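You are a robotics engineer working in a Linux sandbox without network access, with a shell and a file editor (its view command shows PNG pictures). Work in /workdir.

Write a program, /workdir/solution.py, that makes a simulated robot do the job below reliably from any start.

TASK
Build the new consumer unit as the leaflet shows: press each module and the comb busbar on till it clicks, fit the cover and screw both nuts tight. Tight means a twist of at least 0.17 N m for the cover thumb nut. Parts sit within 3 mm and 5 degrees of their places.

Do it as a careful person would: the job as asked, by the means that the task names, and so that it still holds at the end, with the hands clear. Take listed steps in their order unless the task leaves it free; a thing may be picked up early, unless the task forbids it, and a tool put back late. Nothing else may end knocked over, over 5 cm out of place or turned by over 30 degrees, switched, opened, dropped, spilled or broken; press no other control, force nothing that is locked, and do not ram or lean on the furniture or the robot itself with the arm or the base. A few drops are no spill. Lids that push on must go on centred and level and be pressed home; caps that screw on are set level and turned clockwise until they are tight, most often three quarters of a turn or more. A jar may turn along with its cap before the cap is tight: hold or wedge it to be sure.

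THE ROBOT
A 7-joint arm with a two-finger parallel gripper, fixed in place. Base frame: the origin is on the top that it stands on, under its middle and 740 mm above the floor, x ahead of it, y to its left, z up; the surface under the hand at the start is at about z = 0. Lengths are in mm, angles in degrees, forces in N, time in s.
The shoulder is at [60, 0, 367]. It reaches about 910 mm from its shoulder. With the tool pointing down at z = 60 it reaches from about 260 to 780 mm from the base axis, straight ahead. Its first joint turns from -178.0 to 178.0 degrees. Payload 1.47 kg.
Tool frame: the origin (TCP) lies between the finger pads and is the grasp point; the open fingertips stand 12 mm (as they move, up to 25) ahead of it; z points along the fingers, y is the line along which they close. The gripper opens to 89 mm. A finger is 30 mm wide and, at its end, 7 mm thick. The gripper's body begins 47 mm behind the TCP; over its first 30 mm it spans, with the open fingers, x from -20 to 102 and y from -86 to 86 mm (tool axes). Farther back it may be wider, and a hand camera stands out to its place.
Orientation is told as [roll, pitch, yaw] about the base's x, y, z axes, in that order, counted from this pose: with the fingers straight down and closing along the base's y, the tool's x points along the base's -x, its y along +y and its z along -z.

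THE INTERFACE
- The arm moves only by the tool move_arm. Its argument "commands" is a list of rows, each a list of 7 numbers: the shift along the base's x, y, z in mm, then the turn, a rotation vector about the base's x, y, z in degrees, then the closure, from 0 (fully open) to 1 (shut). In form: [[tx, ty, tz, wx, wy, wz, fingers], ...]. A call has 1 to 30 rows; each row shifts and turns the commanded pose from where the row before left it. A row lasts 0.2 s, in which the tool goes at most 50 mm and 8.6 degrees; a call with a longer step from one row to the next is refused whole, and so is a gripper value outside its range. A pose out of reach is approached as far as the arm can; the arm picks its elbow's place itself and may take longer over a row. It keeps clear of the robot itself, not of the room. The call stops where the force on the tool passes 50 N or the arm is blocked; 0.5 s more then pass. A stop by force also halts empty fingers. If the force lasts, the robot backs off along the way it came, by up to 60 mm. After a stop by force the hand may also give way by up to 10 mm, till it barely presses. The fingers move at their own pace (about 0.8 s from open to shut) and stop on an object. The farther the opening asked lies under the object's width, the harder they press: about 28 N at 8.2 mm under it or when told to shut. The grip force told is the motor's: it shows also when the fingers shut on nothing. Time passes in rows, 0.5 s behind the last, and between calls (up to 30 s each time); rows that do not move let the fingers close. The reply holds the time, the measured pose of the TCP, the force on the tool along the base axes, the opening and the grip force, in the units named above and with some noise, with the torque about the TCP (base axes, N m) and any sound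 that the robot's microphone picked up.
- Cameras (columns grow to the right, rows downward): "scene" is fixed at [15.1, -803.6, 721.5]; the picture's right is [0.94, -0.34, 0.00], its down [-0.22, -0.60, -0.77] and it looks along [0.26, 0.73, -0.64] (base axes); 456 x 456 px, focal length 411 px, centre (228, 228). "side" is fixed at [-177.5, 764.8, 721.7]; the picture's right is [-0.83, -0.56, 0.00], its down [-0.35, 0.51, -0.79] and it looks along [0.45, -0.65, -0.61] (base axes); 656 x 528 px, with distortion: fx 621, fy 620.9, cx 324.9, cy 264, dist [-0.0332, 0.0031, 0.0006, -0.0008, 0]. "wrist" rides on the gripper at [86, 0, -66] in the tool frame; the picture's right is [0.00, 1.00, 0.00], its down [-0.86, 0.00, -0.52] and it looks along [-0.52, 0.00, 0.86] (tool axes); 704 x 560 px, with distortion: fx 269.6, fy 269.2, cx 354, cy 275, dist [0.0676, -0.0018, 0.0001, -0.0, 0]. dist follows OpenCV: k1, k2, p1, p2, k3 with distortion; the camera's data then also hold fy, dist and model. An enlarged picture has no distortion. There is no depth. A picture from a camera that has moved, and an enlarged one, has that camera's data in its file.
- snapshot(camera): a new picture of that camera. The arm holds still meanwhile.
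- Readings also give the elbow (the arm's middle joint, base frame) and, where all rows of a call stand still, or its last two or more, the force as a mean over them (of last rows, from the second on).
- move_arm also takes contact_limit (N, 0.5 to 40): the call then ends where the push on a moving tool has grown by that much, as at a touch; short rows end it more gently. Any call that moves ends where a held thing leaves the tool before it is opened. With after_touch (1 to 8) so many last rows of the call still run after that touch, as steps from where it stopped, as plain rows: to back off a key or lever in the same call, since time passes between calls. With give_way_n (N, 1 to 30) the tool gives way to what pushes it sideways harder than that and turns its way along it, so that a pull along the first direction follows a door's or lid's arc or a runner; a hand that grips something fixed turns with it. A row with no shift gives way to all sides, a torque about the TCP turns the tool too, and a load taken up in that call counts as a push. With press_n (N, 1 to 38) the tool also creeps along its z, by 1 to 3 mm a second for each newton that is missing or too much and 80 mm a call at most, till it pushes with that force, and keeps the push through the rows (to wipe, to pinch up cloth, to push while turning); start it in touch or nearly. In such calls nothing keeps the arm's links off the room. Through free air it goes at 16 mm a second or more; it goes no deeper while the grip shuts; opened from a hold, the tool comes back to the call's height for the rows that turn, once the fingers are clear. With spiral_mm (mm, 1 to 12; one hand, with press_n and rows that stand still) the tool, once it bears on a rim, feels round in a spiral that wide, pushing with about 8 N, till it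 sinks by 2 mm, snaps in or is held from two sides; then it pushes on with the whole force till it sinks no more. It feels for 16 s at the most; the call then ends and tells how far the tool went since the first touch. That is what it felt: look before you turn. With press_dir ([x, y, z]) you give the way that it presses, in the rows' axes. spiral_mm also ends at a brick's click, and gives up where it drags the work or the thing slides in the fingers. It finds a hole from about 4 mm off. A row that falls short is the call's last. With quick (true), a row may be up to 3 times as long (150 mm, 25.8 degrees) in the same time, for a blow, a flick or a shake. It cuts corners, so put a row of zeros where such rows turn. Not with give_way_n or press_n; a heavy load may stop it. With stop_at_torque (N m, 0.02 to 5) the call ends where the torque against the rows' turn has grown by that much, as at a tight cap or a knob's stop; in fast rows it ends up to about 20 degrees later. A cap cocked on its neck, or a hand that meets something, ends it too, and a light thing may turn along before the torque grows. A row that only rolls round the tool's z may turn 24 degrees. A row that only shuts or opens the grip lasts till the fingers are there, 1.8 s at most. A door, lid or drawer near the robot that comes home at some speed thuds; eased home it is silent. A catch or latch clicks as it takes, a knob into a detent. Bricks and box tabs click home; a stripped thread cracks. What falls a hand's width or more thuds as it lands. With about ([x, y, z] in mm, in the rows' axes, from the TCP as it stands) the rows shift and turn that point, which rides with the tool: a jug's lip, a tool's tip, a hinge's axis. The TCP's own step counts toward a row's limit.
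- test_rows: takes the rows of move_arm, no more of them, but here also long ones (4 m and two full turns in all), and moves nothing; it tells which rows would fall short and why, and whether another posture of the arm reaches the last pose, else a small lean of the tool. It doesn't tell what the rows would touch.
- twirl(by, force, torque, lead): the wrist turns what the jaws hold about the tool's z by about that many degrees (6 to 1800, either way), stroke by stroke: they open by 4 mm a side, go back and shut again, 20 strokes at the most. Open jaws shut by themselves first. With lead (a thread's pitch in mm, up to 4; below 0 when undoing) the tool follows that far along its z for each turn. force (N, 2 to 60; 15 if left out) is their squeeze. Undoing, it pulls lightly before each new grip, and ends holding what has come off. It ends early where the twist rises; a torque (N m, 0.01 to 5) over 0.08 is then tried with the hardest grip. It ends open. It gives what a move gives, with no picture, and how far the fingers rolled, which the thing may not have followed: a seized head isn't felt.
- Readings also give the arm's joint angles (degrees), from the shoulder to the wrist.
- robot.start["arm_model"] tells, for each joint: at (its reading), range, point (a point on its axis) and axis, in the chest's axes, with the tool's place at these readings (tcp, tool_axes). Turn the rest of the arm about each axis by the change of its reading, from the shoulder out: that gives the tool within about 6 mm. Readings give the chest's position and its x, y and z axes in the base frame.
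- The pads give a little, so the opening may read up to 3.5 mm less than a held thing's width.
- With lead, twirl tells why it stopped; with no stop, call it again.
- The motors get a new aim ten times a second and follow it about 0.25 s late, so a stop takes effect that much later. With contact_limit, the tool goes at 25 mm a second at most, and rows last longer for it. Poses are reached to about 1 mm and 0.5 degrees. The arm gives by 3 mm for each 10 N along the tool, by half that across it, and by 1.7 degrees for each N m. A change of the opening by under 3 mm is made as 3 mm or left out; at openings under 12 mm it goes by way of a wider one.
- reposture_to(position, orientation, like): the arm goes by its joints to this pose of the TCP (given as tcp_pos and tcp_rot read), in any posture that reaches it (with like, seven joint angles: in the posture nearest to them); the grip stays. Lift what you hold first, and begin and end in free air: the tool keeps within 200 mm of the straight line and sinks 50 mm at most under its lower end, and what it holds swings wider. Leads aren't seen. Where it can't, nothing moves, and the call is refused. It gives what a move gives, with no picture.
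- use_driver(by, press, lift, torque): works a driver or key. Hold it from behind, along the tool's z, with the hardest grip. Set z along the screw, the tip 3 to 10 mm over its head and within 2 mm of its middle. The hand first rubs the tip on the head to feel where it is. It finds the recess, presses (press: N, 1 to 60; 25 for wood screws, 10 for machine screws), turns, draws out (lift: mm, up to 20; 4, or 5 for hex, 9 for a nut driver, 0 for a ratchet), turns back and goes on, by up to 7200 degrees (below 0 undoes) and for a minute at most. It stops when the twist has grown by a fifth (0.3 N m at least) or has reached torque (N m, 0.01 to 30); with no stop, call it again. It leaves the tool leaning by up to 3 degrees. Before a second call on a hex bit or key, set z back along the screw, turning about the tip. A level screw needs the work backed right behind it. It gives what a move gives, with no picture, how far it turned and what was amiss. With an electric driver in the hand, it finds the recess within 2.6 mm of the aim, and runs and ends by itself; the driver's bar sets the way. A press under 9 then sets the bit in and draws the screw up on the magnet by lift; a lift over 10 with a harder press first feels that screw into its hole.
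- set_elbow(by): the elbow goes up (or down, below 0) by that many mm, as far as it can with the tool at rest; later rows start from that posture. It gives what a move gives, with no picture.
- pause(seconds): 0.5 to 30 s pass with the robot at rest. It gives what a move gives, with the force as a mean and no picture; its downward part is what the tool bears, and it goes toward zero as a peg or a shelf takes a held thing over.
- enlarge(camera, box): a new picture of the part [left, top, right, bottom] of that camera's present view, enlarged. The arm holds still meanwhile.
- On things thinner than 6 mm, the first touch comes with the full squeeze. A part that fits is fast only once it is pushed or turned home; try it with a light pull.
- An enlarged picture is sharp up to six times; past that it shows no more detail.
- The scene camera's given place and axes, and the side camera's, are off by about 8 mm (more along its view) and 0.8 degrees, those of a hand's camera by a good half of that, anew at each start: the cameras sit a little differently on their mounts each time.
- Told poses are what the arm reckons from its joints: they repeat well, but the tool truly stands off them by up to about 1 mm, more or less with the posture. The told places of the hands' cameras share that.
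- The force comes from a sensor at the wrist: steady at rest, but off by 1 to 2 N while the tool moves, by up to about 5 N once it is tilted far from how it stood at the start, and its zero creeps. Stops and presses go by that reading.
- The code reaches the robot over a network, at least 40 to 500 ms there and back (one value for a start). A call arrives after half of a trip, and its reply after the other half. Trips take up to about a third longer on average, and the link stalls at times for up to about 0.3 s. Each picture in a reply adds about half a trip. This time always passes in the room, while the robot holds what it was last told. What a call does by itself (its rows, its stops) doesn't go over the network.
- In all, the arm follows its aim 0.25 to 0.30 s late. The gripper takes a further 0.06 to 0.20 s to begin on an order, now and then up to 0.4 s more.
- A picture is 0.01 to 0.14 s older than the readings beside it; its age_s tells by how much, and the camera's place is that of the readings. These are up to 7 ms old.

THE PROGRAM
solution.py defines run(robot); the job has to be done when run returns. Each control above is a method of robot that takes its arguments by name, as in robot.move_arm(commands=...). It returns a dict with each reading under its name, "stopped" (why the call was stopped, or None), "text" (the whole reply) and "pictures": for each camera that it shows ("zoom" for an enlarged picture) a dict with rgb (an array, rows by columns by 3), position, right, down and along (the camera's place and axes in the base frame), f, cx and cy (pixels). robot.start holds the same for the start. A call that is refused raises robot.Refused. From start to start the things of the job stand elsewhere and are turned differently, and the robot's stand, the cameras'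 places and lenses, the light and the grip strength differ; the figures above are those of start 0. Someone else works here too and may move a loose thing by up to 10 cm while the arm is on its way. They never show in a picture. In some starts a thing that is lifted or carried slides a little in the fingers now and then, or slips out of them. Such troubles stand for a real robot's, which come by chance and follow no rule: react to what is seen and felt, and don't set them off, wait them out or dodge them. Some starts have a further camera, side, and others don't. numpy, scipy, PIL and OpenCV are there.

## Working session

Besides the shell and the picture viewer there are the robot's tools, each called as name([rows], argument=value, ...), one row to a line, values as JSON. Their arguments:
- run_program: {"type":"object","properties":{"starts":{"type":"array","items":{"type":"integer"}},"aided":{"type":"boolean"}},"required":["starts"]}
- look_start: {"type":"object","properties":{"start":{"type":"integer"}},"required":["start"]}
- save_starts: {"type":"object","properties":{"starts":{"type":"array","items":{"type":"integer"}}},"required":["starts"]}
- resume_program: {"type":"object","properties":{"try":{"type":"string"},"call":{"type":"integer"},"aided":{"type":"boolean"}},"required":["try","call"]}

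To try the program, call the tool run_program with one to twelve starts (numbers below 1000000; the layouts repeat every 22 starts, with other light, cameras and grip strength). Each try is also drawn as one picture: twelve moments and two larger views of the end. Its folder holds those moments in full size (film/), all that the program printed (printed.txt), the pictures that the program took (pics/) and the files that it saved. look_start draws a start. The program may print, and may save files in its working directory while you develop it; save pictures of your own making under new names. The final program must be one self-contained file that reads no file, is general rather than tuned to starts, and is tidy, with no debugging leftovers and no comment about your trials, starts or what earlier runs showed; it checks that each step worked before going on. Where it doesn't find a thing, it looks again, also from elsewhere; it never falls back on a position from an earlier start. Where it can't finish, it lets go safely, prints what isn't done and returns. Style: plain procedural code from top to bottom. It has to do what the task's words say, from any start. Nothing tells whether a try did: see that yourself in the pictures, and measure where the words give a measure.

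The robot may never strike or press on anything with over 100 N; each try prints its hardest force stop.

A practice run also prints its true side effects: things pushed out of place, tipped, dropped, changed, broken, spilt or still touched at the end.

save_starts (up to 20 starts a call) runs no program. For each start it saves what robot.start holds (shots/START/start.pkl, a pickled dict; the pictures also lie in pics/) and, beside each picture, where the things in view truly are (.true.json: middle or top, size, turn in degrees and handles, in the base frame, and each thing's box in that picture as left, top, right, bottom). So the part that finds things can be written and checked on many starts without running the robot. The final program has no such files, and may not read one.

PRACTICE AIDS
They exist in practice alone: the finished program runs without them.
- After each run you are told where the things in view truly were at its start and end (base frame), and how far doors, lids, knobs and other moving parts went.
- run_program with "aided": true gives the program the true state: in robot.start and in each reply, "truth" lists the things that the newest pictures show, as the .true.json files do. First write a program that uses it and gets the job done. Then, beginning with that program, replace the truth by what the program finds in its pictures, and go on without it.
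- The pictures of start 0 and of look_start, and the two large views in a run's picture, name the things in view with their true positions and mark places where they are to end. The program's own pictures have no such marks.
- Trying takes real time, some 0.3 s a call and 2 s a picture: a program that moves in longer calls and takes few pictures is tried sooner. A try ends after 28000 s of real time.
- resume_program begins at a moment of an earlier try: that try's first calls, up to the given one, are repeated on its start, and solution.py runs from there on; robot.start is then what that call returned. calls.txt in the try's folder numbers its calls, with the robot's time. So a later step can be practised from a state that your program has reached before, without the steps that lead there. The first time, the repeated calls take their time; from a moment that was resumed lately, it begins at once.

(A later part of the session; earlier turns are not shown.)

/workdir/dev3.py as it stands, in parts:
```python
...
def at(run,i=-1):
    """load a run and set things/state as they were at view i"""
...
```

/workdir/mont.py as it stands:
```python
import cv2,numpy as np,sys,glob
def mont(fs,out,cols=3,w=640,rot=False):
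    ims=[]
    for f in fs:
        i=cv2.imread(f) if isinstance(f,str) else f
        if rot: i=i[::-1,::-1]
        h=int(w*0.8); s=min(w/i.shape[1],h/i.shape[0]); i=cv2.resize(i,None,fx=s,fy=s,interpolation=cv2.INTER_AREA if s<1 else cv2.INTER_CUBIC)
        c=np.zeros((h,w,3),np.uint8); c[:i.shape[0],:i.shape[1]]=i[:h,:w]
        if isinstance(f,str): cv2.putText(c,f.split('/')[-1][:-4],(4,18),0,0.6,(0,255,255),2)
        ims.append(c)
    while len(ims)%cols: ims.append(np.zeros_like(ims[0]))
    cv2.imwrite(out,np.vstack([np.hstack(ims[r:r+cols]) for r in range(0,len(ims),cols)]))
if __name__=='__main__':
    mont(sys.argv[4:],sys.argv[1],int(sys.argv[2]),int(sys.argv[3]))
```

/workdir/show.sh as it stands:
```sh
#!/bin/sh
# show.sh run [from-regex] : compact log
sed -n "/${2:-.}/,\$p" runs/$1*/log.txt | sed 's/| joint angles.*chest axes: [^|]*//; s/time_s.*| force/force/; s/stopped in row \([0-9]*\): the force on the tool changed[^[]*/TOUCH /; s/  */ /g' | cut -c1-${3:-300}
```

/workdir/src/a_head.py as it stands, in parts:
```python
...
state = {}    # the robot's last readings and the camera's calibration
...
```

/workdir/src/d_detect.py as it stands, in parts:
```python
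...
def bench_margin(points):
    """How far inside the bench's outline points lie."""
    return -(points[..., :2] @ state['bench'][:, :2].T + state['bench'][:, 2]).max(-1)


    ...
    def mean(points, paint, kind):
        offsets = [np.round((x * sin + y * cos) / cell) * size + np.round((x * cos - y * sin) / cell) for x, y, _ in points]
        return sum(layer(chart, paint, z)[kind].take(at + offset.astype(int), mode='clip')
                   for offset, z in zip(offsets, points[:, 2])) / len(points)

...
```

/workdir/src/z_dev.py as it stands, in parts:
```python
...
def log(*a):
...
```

run_program(starts=[205,208], aided=true)

```text
start 205: the program ran to its end; ended at 1844 s after 822 calls; force stops 0; side effects: none; picture: runs/033_start205/film.png
truly, at the start (base frame, mm): consumer unit cover middle [496.0, 180.0, 41.0], turned -77.0 degrees; red isolator switch middle [184.0, 301.0, 18.0], turned 62.0 degrees; earth leakage breaker middle [32.0, -396.0, 18.0], turned -116.0 degrees; purple toggle breaker middle [116.0, -314.0, 46.0], turned -80.0 degrees; blue toggle breaker middle [250.0, 58.0, 46.0], turned -90.0 degrees; orange toggle breaker middle [143.0, -465.0, 46.0], turned -80.0 degrees; yellow toggle breaker middle [250.0, 211.0, 46.0], turned -90.0 degrees; green toggle breaker middle [124.0, -359.0, 46.0], turned -80.0 degrees; grey blanking module middle [250.0, 103.0, 41.0], turned -90.0 degrees; comb busbar middle [261.0, -372.0, 8.0], turned 126.0 degrees; cover thumb nut middle [159.0, -558.0, 11.0], turned 117.0 degrees; cover thumb nut middle [281.0, -612.0, 11.0], turned 86.0 degrees; consumer unit leaflet middle [570.0, -315.0, 133.0], turned -87.0 degrees; grooved block middle [370.0, -400.0, 8.0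], turned -90.0 degrees
truly, at the end (base frame, mm): consumer unit cover middle [496.0, 180.0, 41.0], turned -77.0 degrees; red isolator switch middle [310.0, -78.0, 67.0], turned -90.0 degrees; earth leakage breaker middle [310.0, -114.0, 67.0], turned -90.0 degrees; purple toggle breaker middle [310.0, -141.0, 67.0], turned -90.0 degrees; blue toggle breaker middle [310.0, -159.0, 67.0], turned -90.0 degrees; orange toggle breaker middle [310.0, -177.0, 67.0], turned -90.0 degrees; yellow toggle breaker middle [310.0, -195.0, 67.0], turned -90.0 degrees; green toggle breaker middle [310.0, -213.0, 67.0], turned -90.0 degrees; grey blanking module middle [270.0, -521.0, 33.0], turned -90.0 degrees; comb busbar middle [261.0, -372.0, 8.0], turned 126.0 degrees; cover thumb nut middle [159.0, -558.0, 11.0], turned 117.0 degrees; cover thumb nut middle [281.0, -612.0, 11.0], turned 86.0 degrees; grooved block middle [370.0, -400.0, 8.0], turned -90.0 degrees; slotted stand middle [129.0, -390.0, 11.0], turned -80.0 degrees; consumer unit leaflet middle [570.0, -315.0, 133.0], turned -87.0 degrees
blanking module: the fingers didn't get down to it
blanking module: it isn't where it was
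blanking module: the fingers didn't get down to it
blanking module: it isn't where it was
blanking module: it isn't where it was
blanking module: it isn't where it was
blanking module: it isn't where it was
blanking module: it isn't where it was
blanking module: it isn't where it was
blanking module: it isn't where it was
blanking module: it isn't where it was
blanking module: it isn't where it was
blanking module: the fingers didn't close on it as they should
blanking module: it didn't click
blanking module: it doesn't sit in its place
blanking module: it has moved in the fingers
blanking module: it caught on its way down to its seat
Stopped, since the blanking module can't be fitted. Not fitted: blanking module, busbar, cover, left nut, right nut.
[822 v198 1844s] cpu 658.25 built 7

start 208: the program ran to its end; ended at 1561 s after 640 calls; force stops 0; side effects: none; picture: runs/033_start208/film.png
truly, at the start (base frame, mm): consumer unit cover middle [596.0, 38.0, 41.0], turned 103.0 degrees; red isolator switch middle [339.0, 182.0, 46.0], turned -110.0 degrees; earth leakage breaker middle [-113.0, -227.0, 18.0], turned 28.0 degrees; purple toggle breaker middle [110.0, -256.0, 46.0], turned -137.0 degrees; blue toggle breaker middle [305.0, 88.0, 46.0], turned -110.0 degrees; orange toggle breaker middle [-1.0, -361.0, 46.0], turned -137.0 degrees; yellow toggle breaker middle [357.0, 232.0, 46.0], turned -110.0 degrees; green toggle breaker middle [78.0, -287.0, 46.0], turned -137.0 degrees; grey blanking module middle [320.0, 131.0, 41.0], turned -110.0 degrees; comb busbar middle [245.0, -386.0, 8.0], turned -133.0 degrees; cover thumb nut middle [-8.0, -175.0, 11.0], turned -40.0 degrees; cover thumb nut middle [-66.0, -418.0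, 11.0], turned -127.0 degrees; consumer unit leaflet middle [485.0, -367.0, 133.0], turned -140.0 degrees; grooved block middle [155.0, -368.0, 8.0], turned -135.0 degrees
truly, at the end (base frame, mm): consumer unit cover middle [290.0, -149.0, 67.0], turned -135.0 degrees; red isolator switch middle [341.0, -98.0, 67.0], turned -135.0 degrees; earth leakage breaker middle [315.0, -123.0, 67.0], turned -135.0 degrees; purple toggle breaker middle [296.0, -142.0, 67.0], turned -135.0 degrees; blue toggle breaker middle [284.0, -155.0, 67.0], turned -135.0 degrees; orange toggle breaker middle [271.0, -168.0, 67.0], turned -135.0 degrees; yellow toggle breaker middle [258.0, -180.0, 67.0], turned -135.0 degrees; green toggle breaker middle [245.0, -193.0, 67.0], turned -135.0 degrees; grey blanking module middle [233.0, -206.0, 62.0], turned -135.0 degrees; comb busbar middle [249.0, -133.0, 79.0], turned -135.0 degrees; cover thumb nut middle [370.0, -69.0, 104.0], turned -166.0 degrees; cover thumb nut middle [210.0, -228.0, 104.0], turned -82.0 degrees; grooved block middle [155.0, -368.0, 8.0], turned -135.0 degrees; slotted stand middle [55.0, -308.0, 11.0], turned -137.0 degrees; consumer unit leaflet middle [485.0, -367.0, 133.0], turned -140.0 degrees
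isolator: it has moved in the fingers
earth leakage breaker: it slipped out of the fingers
yellow breaker: it has moved in the fingers
blanking module: it has moved in the fingers
The consumer unit is built.
[640 v132 1561s] cpu 218.79 built 12
```

```bash
cd /workdir; grep "blanking\|REFUSED\|drift\|STOP" runs/033_start205/log.txt | sed -n 1,4p | cut -c1-150; ./show.sh 033_start205 "===== blank" 150 | grep "find bl\|fallen bl\|hover\|TROUBLE\|seated\|plan" | grep -v "plan seat" | sed 's/blanking module//; s/blanking//' | sed -n '1,26p;60,90p'; grep -c "REFUSED\|drift" runs/033*/log.txt
```

```text
[2 v-1 11s] drift [-140.   -1.   -0.  109.   29.   84. -117.] [-118.   -1.  -22.  109.   29.   85. -116.]
[4 v0 14s] drift [-110.   -1.   -0.  109.   29.   84. -117.] [-100.   -1.  -10.  110.   29.   84. -117.]
[8 v2 18s] drift [ -50.   -1.   -0.  109.   29.   84. -117.] [ -65.   -1.   15.  109.   30.   84. -117.]
[10 v3 21s] drift [ -20.   -1.   -0.  109.   29.   84. -117.] [ -48.   -1.   27.  109.   30.   85. -117.]
[430 v91 949s] find  [ 44.5 -860.5 32.9] yaw 90 up [ 0. 0. -1.] 0.62
[430 v91 949s] plan slide 0.00 20.00 [ 9.6 -24.9 -31.1] [-0.6 -0. 0.8] [ 31.5 -812.2 65.8]
[433 v92 957s] hover  [ 42.6 -864.2 32.9] yaw 90 up [ 0. 0. -1.] 0.47 [4.2 0.2]
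[437 v92 968s] TROUBLE  the fingers didn't get down to it
[442 v94 972s] find  [ 54.5 -862.3 32.9] yaw 91 up [ 0. 0. -1.] 0.58
[446 v96 980s] find  [ 54.6 -862.1 32.9] yaw 90 up [ 0. 0. -1.] 0.59
[446 v96 980s] fallen  [-107.4 -758.8 60.8] yaw 168 up [-0.2 0.9 0.3] 0.63
[446 v96 980s] plan slide 0.00 20.00 [ 10.9 18.6 -31.1] [-0.6 -0. 0.8] [ 97.8 -837.3 65.8]
[449 v97 1000s] hover  [ 54.6 -864.4 32.9] yaw 90 up [ 0. 0. -1.] 0.50 [2.3 0.3]
[466 v99 1028s] find  [ -23.2 -857.8 32.9] yaw 91 up [-0. -0. -1.] 0.56
[471 v101 1044s] find  [ 98.3 -856.8 32.9] yaw 91 up [ 0. 0. -1.] 0.31
[471 v101 1044s] fallen  [ -23.4 -857.3 31.8] yaw -90 up [ 0. 0. -1.] 0.60
[471 v101 1044s] plan slide 0.00 20.00 [ 17.7 6.3 -23.3] [-0.7 0.4 0.5] [ -66.3 -830.8 64.6]
[474 v102 1068s] hover  [ -23.4 -856.5 31.8] yaw 90 up [-0. -0. -1.] 0.20 [0.8 0. ]
[474 v102 1068s] TROUBLE  it isn't where it was
[479 v104 1075s] find  [ -32.9 -861.7 31.8] yaw 90 up [-0. -0. -1.] 0.58
[483 v106 1084s] find  [ -32.9 -861.6 31.8] yaw 90 up [-0. -0. -1.] 0.58
[483 v106 1084s] fallen  [ -97.4 -834.1 51. ] yaw -180 up [ 0.3 0.6 -0.8] 0.64
[483 v106 1084s] plan slide 0.00 20.00 [ 8.5 34.1 -31.3] [-0.6 0. 0.8] [ -75.9 -835.3 64.6]
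[486 v107 1108s] hover  [ -31. -865.5 31.8] yaw 90 up [-0. -0. -1.] 0.72 [4.3 0.1]
[491 v107 1120s] TROUBLE  the fingers didn't get down to it
[496 v109 1126s] find  [ -46.2 -863.6 31.8] yaw 90 up [-0. -0. -1.] 0.62
[496 v109 1126s] plan slide 0.00 20.00 [ 12.6 -14.3 -28.4] [-0.7 -0.4 0.5] [ -94.1 -849.6 64.7]
[499 v110 1135s] hover  [ -46.2 -863.6 31.8] yaw 90 up [-0. -0. -1.] 0.19 [0. 0.]
[499 v110 1135s] TROUBLE  it isn't where it was
[504 v112 1141s] find  [ -58.2 -863.1 31.8] yaw 90 up [-0. -0. -1.] 0.58
[580 v140 1344s] TROUBLE  it isn't where it was
[585 v142 1350s] find  [ -77.1 -861.2 38.3] yaw 90 up [ 0. 0.2 -1. ] 0.51
[589 v144 1357s] find  [ -54.3 -861.1 39.3] yaw 90 up [ 0. 0.7 -0.7] 0.53
[589 v144 1357s] fallen  [ -76.8 -861. 37.9] yaw 90 up [ 0. 0.2 -1. ] 0.66
[589 v144 1357s] plan slide 0.00 20.00 [ 19.3 -14.5 -27.1] [-0.9 -0.1 0.5] [-108.4 -818.2 70.1]
[592 v145 1374s] hover  [ -78.8 -861. 37.9] yaw 90 up [ 0. 0.2 -1. ] 0.22 [2. 0.2]
[592 v145 1374s] TROUBLE  it isn't where it was
[597 v147 1380s] find  [ -77.9 -861.1 37.9] yaw 90 up [ 0. 0.2 -1. ] 0.53
[601 v149 1387s] find  [ -77.9 -861.1 37.9] yaw 90 up [ 0. 0.2 -1. ] 0.53
[601 v149 1387s] fallen  [ -78.4 -861.5 35.9] yaw 89 up [-0. 0.2 -1. ] 0.70
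[601 v149 1387s] plan slide 0.00 20.00 [ 19.7 -9.8 -26.1] [-0.8 -0.5 0.4] [-109.5 -818.2 68.3]
[604 v150 1402s] hover  [ -79.3 -857.8 35.9] yaw 90 up [-0. 0.2 -1. ] 0.11 [3.7 0.6]
[604 v150 1402s] TROUBLE  it isn't where it was
[609 v152 1408s] find  [ -79.1 -861.7 35.9] yaw 89 up [ 0. 0.2 -1. ] 0.53
[613 v154 1414s] find  [ -79.1 -861.7 35.9] yaw 89 up [ 0. 0.2 -1. ] 0.53
[613 v154 1414s] fallen  [ -81. -861.4 32.4] yaw 90 up [ 0. 0.1 -1. ] 0.63
[613 v154 1414s] plan slide 0.00 20.00 [ 7.2 44.4 -27.4] [-0.9 -0.1 0.5] [ -98.1 -813.3 68.3]
[616 v155 1430s] hover  [ -79.1 -861.7 35.9] yaw 89 up [ 0. 0.2 -1. ] 0.00 [0. 0.]
[616 v155 1430s] TROUBLE  it isn't where it was
[621 v157 1437s] find  [ -80.1 -861.7 35.9] yaw 90 up [ 0. 0.2 -1. ] 0.52
[625 v159 1444s] find  [ -79.7 -861.5 35.9] yaw 89 up [ 0. 0.2 -1. ] 0.52
[625 v159 1444s] fallen  [-122.1 -828.5 46.2] yaw 179 up [ 0.2 0.8 -0.6] 0.74
[625 v159 1444s] plan aside 17.60 37.60 [ 0. 18.7 66. ] [ 0. -0.9 -0.5] [ 270. -520. 0.]
[628 v160 1462s] hover  [-121.4 -828.6 46.2] yaw -179 up [ 0.2 0.8 -0.6] 0.60 [1.3 1.3]
[640 v160 1484s] TROUBLE  the fingers didn't close on it as they should
[645 v162 1492s] find  [-126.8 -833.7 46.2] yaw 170 up [ 0.2 0.8 -0.6] 0.33
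[649 v164 1506s] find  [-127. -834.5 46.2] yaw 169 up [ 0.2 0.8 -0.6] 0.34
[649 v164 1506s] fallen  [-113.7 -828.5 46.7] yaw -180 up [-0.1 0.8 -0.6] 0.37
[666 v172 1549s] find  [250. 102. 40.9] yaw 90 up [-0. 0. 1.] 0.47
[670 v174 1576s] find  [249.2 102.5 40.9] yaw 90 up [ 0. -0. 1.] 0.68
[674 v175 1586s] hover  [250.3 103.1 40.9] yaw 90 up [ 0. -0. 1.] 0.63 [1.2 0.1]
runs/033_start205/log.txt:21
runs/033_start208/log.txt:12
```

```bash
cd /workdir && grep "find blanking\|calib\|wall" runs/033_start205/log.txt | head -7 | cut -c1-150; ./show.sh 033_start205 "v175 " 170 | grep -v "press\|drift\|lowered" | sed 's/blanking module//; s/blanking//' | head -70; cat > t5.py <<'E'
from dev3 import *
V,t=at('033_start205',91)
print(state['bench'].round(2)); print(bench_margin(np.array([[44.5,-860.5],[-107,-758]])))
ims=[np.clip(V[i]['image']*1.1,0,255).astype(np.uint8)[...,::-1].copy() for i in (0,1,5,90,91,95)]
mont(ims,'v/a.png',3,520)
E
python t5.py
```

```text
[31 v13 75s] calibration [0.75, 0.59] [-0.9  0.7 -9.5] [-0.4 -0.1 -0.2] [ 308.9 -150.2    0.9] -89.64
[31 v13 75s] calibration [0.75, 0.59] [-0.9  0.7 -9.6] [-0.4 -0.1 -0.2] [ 308.9 -150.2    1. ] -89.62
[31 v13 75s] calibration [0.75] [-0.9  0.7 -9.6] [-0.4 -0.1 -0.2] [ 308.9 -150.2    1. ] -89.63
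[31 v13 75s] calibration [0.75] [-1.   0.7 -9.6] [-0.4 -0.1 -0.2] [ 308.9 -150.2    1. ] -89.62
[31 v13 75s] find blanking [  30.  -858.1   32.9] yaw 91 up [-0.  0. -1.] 0.51
[31 v13 75s] wall 440
[430 v91 949s] find blanking [  44.5 -860.5   32.9] yaw 90 up [ 0.  0. -1.] 0.62
[674 v175 1586s] hover  [250.3 103.1 40.9] yaw 90 up [ 0. -0. 1.] 0.63 [1.2 0.1]
[680 v175 1598s] grip 44.70 24.40 [-0.9, 0.4, 0.3]
[692 v176 1616s] in hand 0.83 [-0.4 -0. 0.2] [-0. -0.2 -0.1]
[692 v176 1616s] sight [-0.2 0.3 -0. ] off [ 0.1 -0.1 89.3] [-0.1 0.4 0.1]
[698 v177 1625s] loose 0.69 0.74
[698 v177 1625s] in hand 0.69 [-0.4 -0. -0.5] [ 0. 0.1 -0. ]
[698 v177 1625s] sight [-0.5 0.5 0.1] off [ 2.2 -0.1 26.5] [ 0.1 -0.1 0. ]
[702 v178 1630s] loose 0.57 0.68
[702 v178 1630s] in hand 0.57 [ 0.2 -0.2 0.1] [0.1 0. 0.1]
[702 v178 1630s] sight [-0.8 0.6 -0. ] off [ 0.2 -0.2 7.9] [ 0.2 0.1 -0.1]
[707 v178 1638s] reach TOUCH 3.21
[708 v178 1640s] at [-0.1 0.3 -1. ]
[709 v178 1642s] at [-0. 0.2 -1. ]
[710 v178 1644s] at [ 0.5 0. -1.3]
[711 v178 1646s] at [ 0.4 0.2 -3.9]
[712 v178 1648s] at [ 0.6 0.3 -3.9]
[713 v178 1650s] TROUBLE  it didn't click
[715 v179 1653s] loose 0.93 0.92
[715 v179 1653s] in hand 0.93 [-0.4 -0.2 -3.1] [ 1.3 0.3 179.9]
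[715 v179 1653s] plan aside 45.00 65.00 [-10.1 0.5 69.4] [ 0. -0. -1.] [270. 350. 0.]
[720 v180 1663s] in hand 0.88 [-0.5 -0.2 0.2] [ 0. -0. 0.1]
[725 v180 1674s] reach TOUCH 4.28
[725 v180 1674s] put 0.20
[732 v182 1685s] find  [270.3 351.1 32.9] yaw -120 up [ 0. -0. 1.] 0.86
[732 v182 1685s] plan seat 45.00 65.00 [ 8.5 0. 72.2] [ 0. 0. -1.] [ 309.5 -231.2 30. ]
[735 v183 1693s] hover  [270. 351.5 33. ] yaw -120 up [ 0. -0. 1.] 0.83 [0.5 0.1]
[738 v183 1702s] grip 44.70 24.50 [-1.1, 0.4, 0.2]
[746 v184 1715s] in hand 0.85 [-0.1 -0.7 -0.3] [-0.1 0.5 -0.2]
[746 v184 1715s] sight [-0.3 -0.9 0.3] off [ 0.6 0.4 90.7] [0.2 0.1 0.1]
[752 v185 1725s] in hand 0.94 [-0.5 0. -0.1] [-0.1 -0.3 0.1]
[752 v185 1725s] sight [-0.1 -0.7 0.2] off [ 2.3 -0.1 26.3] [ 0.3 -0.2 -0.4]
[758 v186 1732s] loose 0.67 0.71
[758 v186 1732s] in hand 0.67 [-0.3 -0.1 0. ] [ 0. -0.1 0.1]
[758 v186 1732s] sight [ 0. -0.7 0.3] off [ 0.1 -1.2 7.8] [-0. -0.1 0. ]
[763 v186 1740s] reach TOUCH 4.28
[764 v186 1742s] SOUND ['heard: snap']
[764 v186 1742s] at [ 0.4 0.7 -0.8]
[772 v188 1755s] seated 0.71 [-0.3 2.8 1.8] [ 2.1 -0.2 0.4]
[772 v188 1755s] TROUBLE  it doesn't sit in its place
[777 v190 1763s] find  [ 310.6 -231.1 64.8] yaw -90 up [0. 0. 1.] 0.63
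[777 v190 1763s] plan seat 45.00 65.00 [ 8.5 0. 72.2] [ 0. 0. -1.] [ 309.5 -231.2 30. ]
[780 v191 1771s] hover  [ 309.8 -231.3 64.7] yaw -90 up [0. 0. 1.] 0.66 [1.2 0.8]
[785 v191 1780s] grip 44.70 25.80 [-0.8, 0.9, 0.6]
[786 v191 1782s] SOUND ['heard: pop']
[789 v192 1785s] in hand 0.88 [-1.1 -0.1 1.8] [-0.3 -0.3 -0.1]
[789 v192 1785s] sight [-0.4 0.3 0. ] off [-1. -0.5 87.7] [ 0. 0.6 -0.3]
[795 v193 1794s] in hand 0.83 [0.2 0.3 0.1] [ 0. -0.1 0.1]
[795 v193 1794s] sight [-0.5 0.4 -0.1] off [ 2.3 0.1 26.5] [ 0.3 -0.1 0.2]
[798 v194 1797s] loose 0.63 0.66
[798 v194 1797s] in hand 0.63 [ 0.1 -0.4 0.2] [0. 0.3 0.1]
[798 v194 1797s] TROUBLE  it has moved in the fingers
[800 v195 1801s] in hand 0.93 [-0.1 0.2 -0.1] [-0. -0.2 -0.3]
[800 v195 1801s] plan seat 45.00 65.00 [ 9.3 0.1 74.6] [ 0. 0. -1.] [ 309.5 -231.2 30. ]
[802 v196 1802s] in hand 0.89 [ 0.1 -0. -0.4] [0. 0.1 0. ]
[802 v196 1802s] sight [-0.2 0.1 -0.1] off [ 0.6 -0.9 89.9] [-0. 0. -0.1]
[805 v197 1808s] loose 0.83 0.74
[805 v197 1808s] in hand 0.83 [-0.9 0.2 0.7] [-0.5 -0.1 -0.3]
[805 v197 1808s] sight [-0.5 0.3 -0. ] off [ 1.7 -0.2 25.7] [-0.5 0. 0.3]
[810 v197 1816s] reach TOUCH 9.09
[811 v197 1817s] reach TOUCH 19.06
[812 v197 1822s] at [ 1.1 1.3 16.7]
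[812 v197 1822s] TROUBLE  it caught on its way down to its seat
[816 v198 1829s] in hand 0.89 [ 0.3 -0.1 0.1] [-0. 0.2 -0.1]
[818 v198 1837s] reach TOUCH 4.26
[818 v198 1837s] put 0.23
[822 v198 1844s] cpu 658.25 built 7
[[  -1.      0.   -100.  ]
 [  -0.03    1.   -546.7 ]
 [   1.     -0.   -758.  ]
 [   1.      0.01 -758.91]
 [   0.      1.   -550.  ]
 [   0.71    0.71 -916.41]
 [  -1.     -0.01 -102.34]
 [  -1.     -0.09 -163.87]
 [  -0.     -1.   -842.  ]
 [   0.64   -0.77 -993.82]
 [   0.52   -0.85 -966.71]]
[-18.5  -12.81]
```

View /workdir/v/a.png

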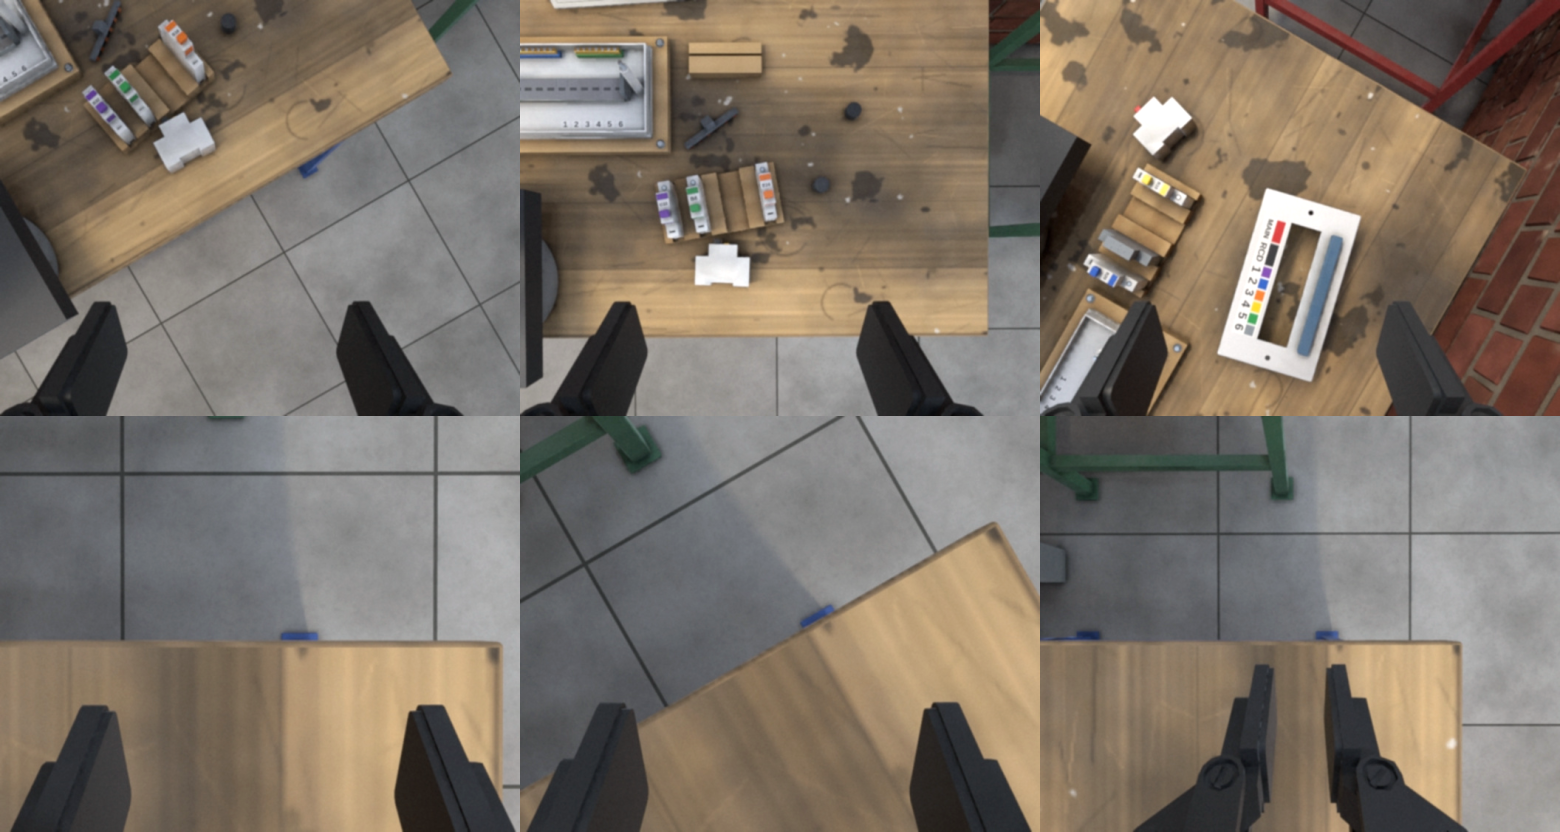

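```bash
cd /workdir; grep -h "REFUSED\|blocked" runs/033*/log.txt | cut -c1-170 | head -12; python - <<'E'
import glob,re,numpy as np
np.set_printoptions(precision=1,suppress=True,linewidth=160)
D={}
for f in glob.glob('/workdir/runs/0[23][0-9]_*/log.txt'):
    if '024_' in f: continue
    for l in open(f):
        if '=====' in l: p=l.split('===== ')[1].strip(); p='nut' if 'nut' in p else p if p[:3] in('bla','bus','cov') else 'mod'
        if '] seated' in l: D.setdefault(p,[]).append([float(x) for x in re.findall(r'-?\d+\.\d*',l.split('seated')[1])])
for p,a in D.items():
    a=np.array(a); print(p,len(a),'edges',np.percentile(a[:,0],[0,3,50]).round(2).tolist(),'mean',a[:,1:].mean(0),'sd',a[:,1:].std(0),'max',np.abs(a[:,1:]).max(0))
E
```

```text
mod 299 edges [0.82, 0.87, 0.94] mean [ 0.   0.1  0.1  0.  -0.  -0. ] sd [0.2 0.3 0.3 0.1 0.1 0.2] max [1.2 1.2 1.2 0.3 0.4 0.6]
blanking module 44 edges [0.54, 0.64, 0.76] mean [-0.1  0.5  1.1 -0.2 -0.1  0.1] sd [0.3 0.8 1.  1.1 0.2 0.2] max [1.1 2.8 2.6 2.6 0.6 0.4]
busbar 38 edges [0.57, 0.57, 0.72] mean [ 0.1 -0.1  1.2  0.1 -0.  -0. ] sd [0.4 0.5 0.4 1.5 0.4 0.4] max [1.  0.9 1.9 3.7 0.9 0.9]
cover 38 edges [0.78, 0.78, 0.84] mean [ 0.1  0.2  0.6 -0.2 -0.  -0. ] sd [0.4 0.5 0.3 0.3 0.1 0.1] max [0.9 0.9 1.2 0.9 0.4 0.2]
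nut 73 edges [0.88, 0.92, 0.97] mean [-0.  -0.   1.   0.  -0.1  0. ] sd [0.4 0.5 0.3 0.9 0.8 0. ] max [1.9 1.5 2.  1.8 2.1 0. ]
```

```bash
cd /workdir && ls && wc -l src/*.py && cat build.sh && cat final.py && cat sub.py
```

```text
D0.npy
T190.npy
build.sh
cov.py
cov2.py
crop.py
d0.npy
dev.py
dev2.py
dev3.py
e1.py
fall.py
final.py
hov.py
ins.py
leaf.py
lint.py
mont.py
moved.py
old
pics
refind.py
rt.py
runs
shots
show.sh
sig.pkl
sig.py
slips.py
solution.py
src
st1.txt
st2.txt
start0
stock.py
sub.py
sure.py
t1.py
t2.py
t3.py
t4.py
t5.py
tr.py
truth.txt
v
   63 src/a_head.py
  196 src/b_models.py
  177 src/c_vision.py
  238 src/d_detect.py
  377 src/e_plan.py
  113 src/f_motion.py
  120 src/g_steps.py
  325 src/h_job.py
   18 src/y_exp.py
   16 src/y_res.py
    7 src/y_run.py
   62 src/z_dev.py
   28 src/z_drop.py
   10 src/z_slide.py
 1750 total
#!/bin/sh
# build.sh [dev files...] : concatenates the sources into solution.py
cd /workdir; cat src/[a-h]_*.py "$@" > solution.py
"""Clean build: the sources without their log lines."""
import glob, re
parts = [re.sub(r'(?m)^ *log\(.*\n', '', open(f).read()).strip('\n') for f in sorted(glob.glob('/workdir/src/[a-h]_*.py'))]
open('/workdir/solution.py', 'w').write(re.sub(r'\n{4,}', '\n\n\n', '\n\n\n'.join(parts)) + '\n')
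def sub(f,a,b):
    f='/workdir/src/'+{'a':'a_head','b':'b_models','c':'c_vision','d':'d_detect','e':'e_plan','f':'f_motion','g':'g_steps','h':'h_job','z':'z_dev'}[f]+'.py'
    s=open(f).read(); assert s.count(a)==1,(f,a,s.count(a)); open(f,'w').write(s.replace(a,b))
```

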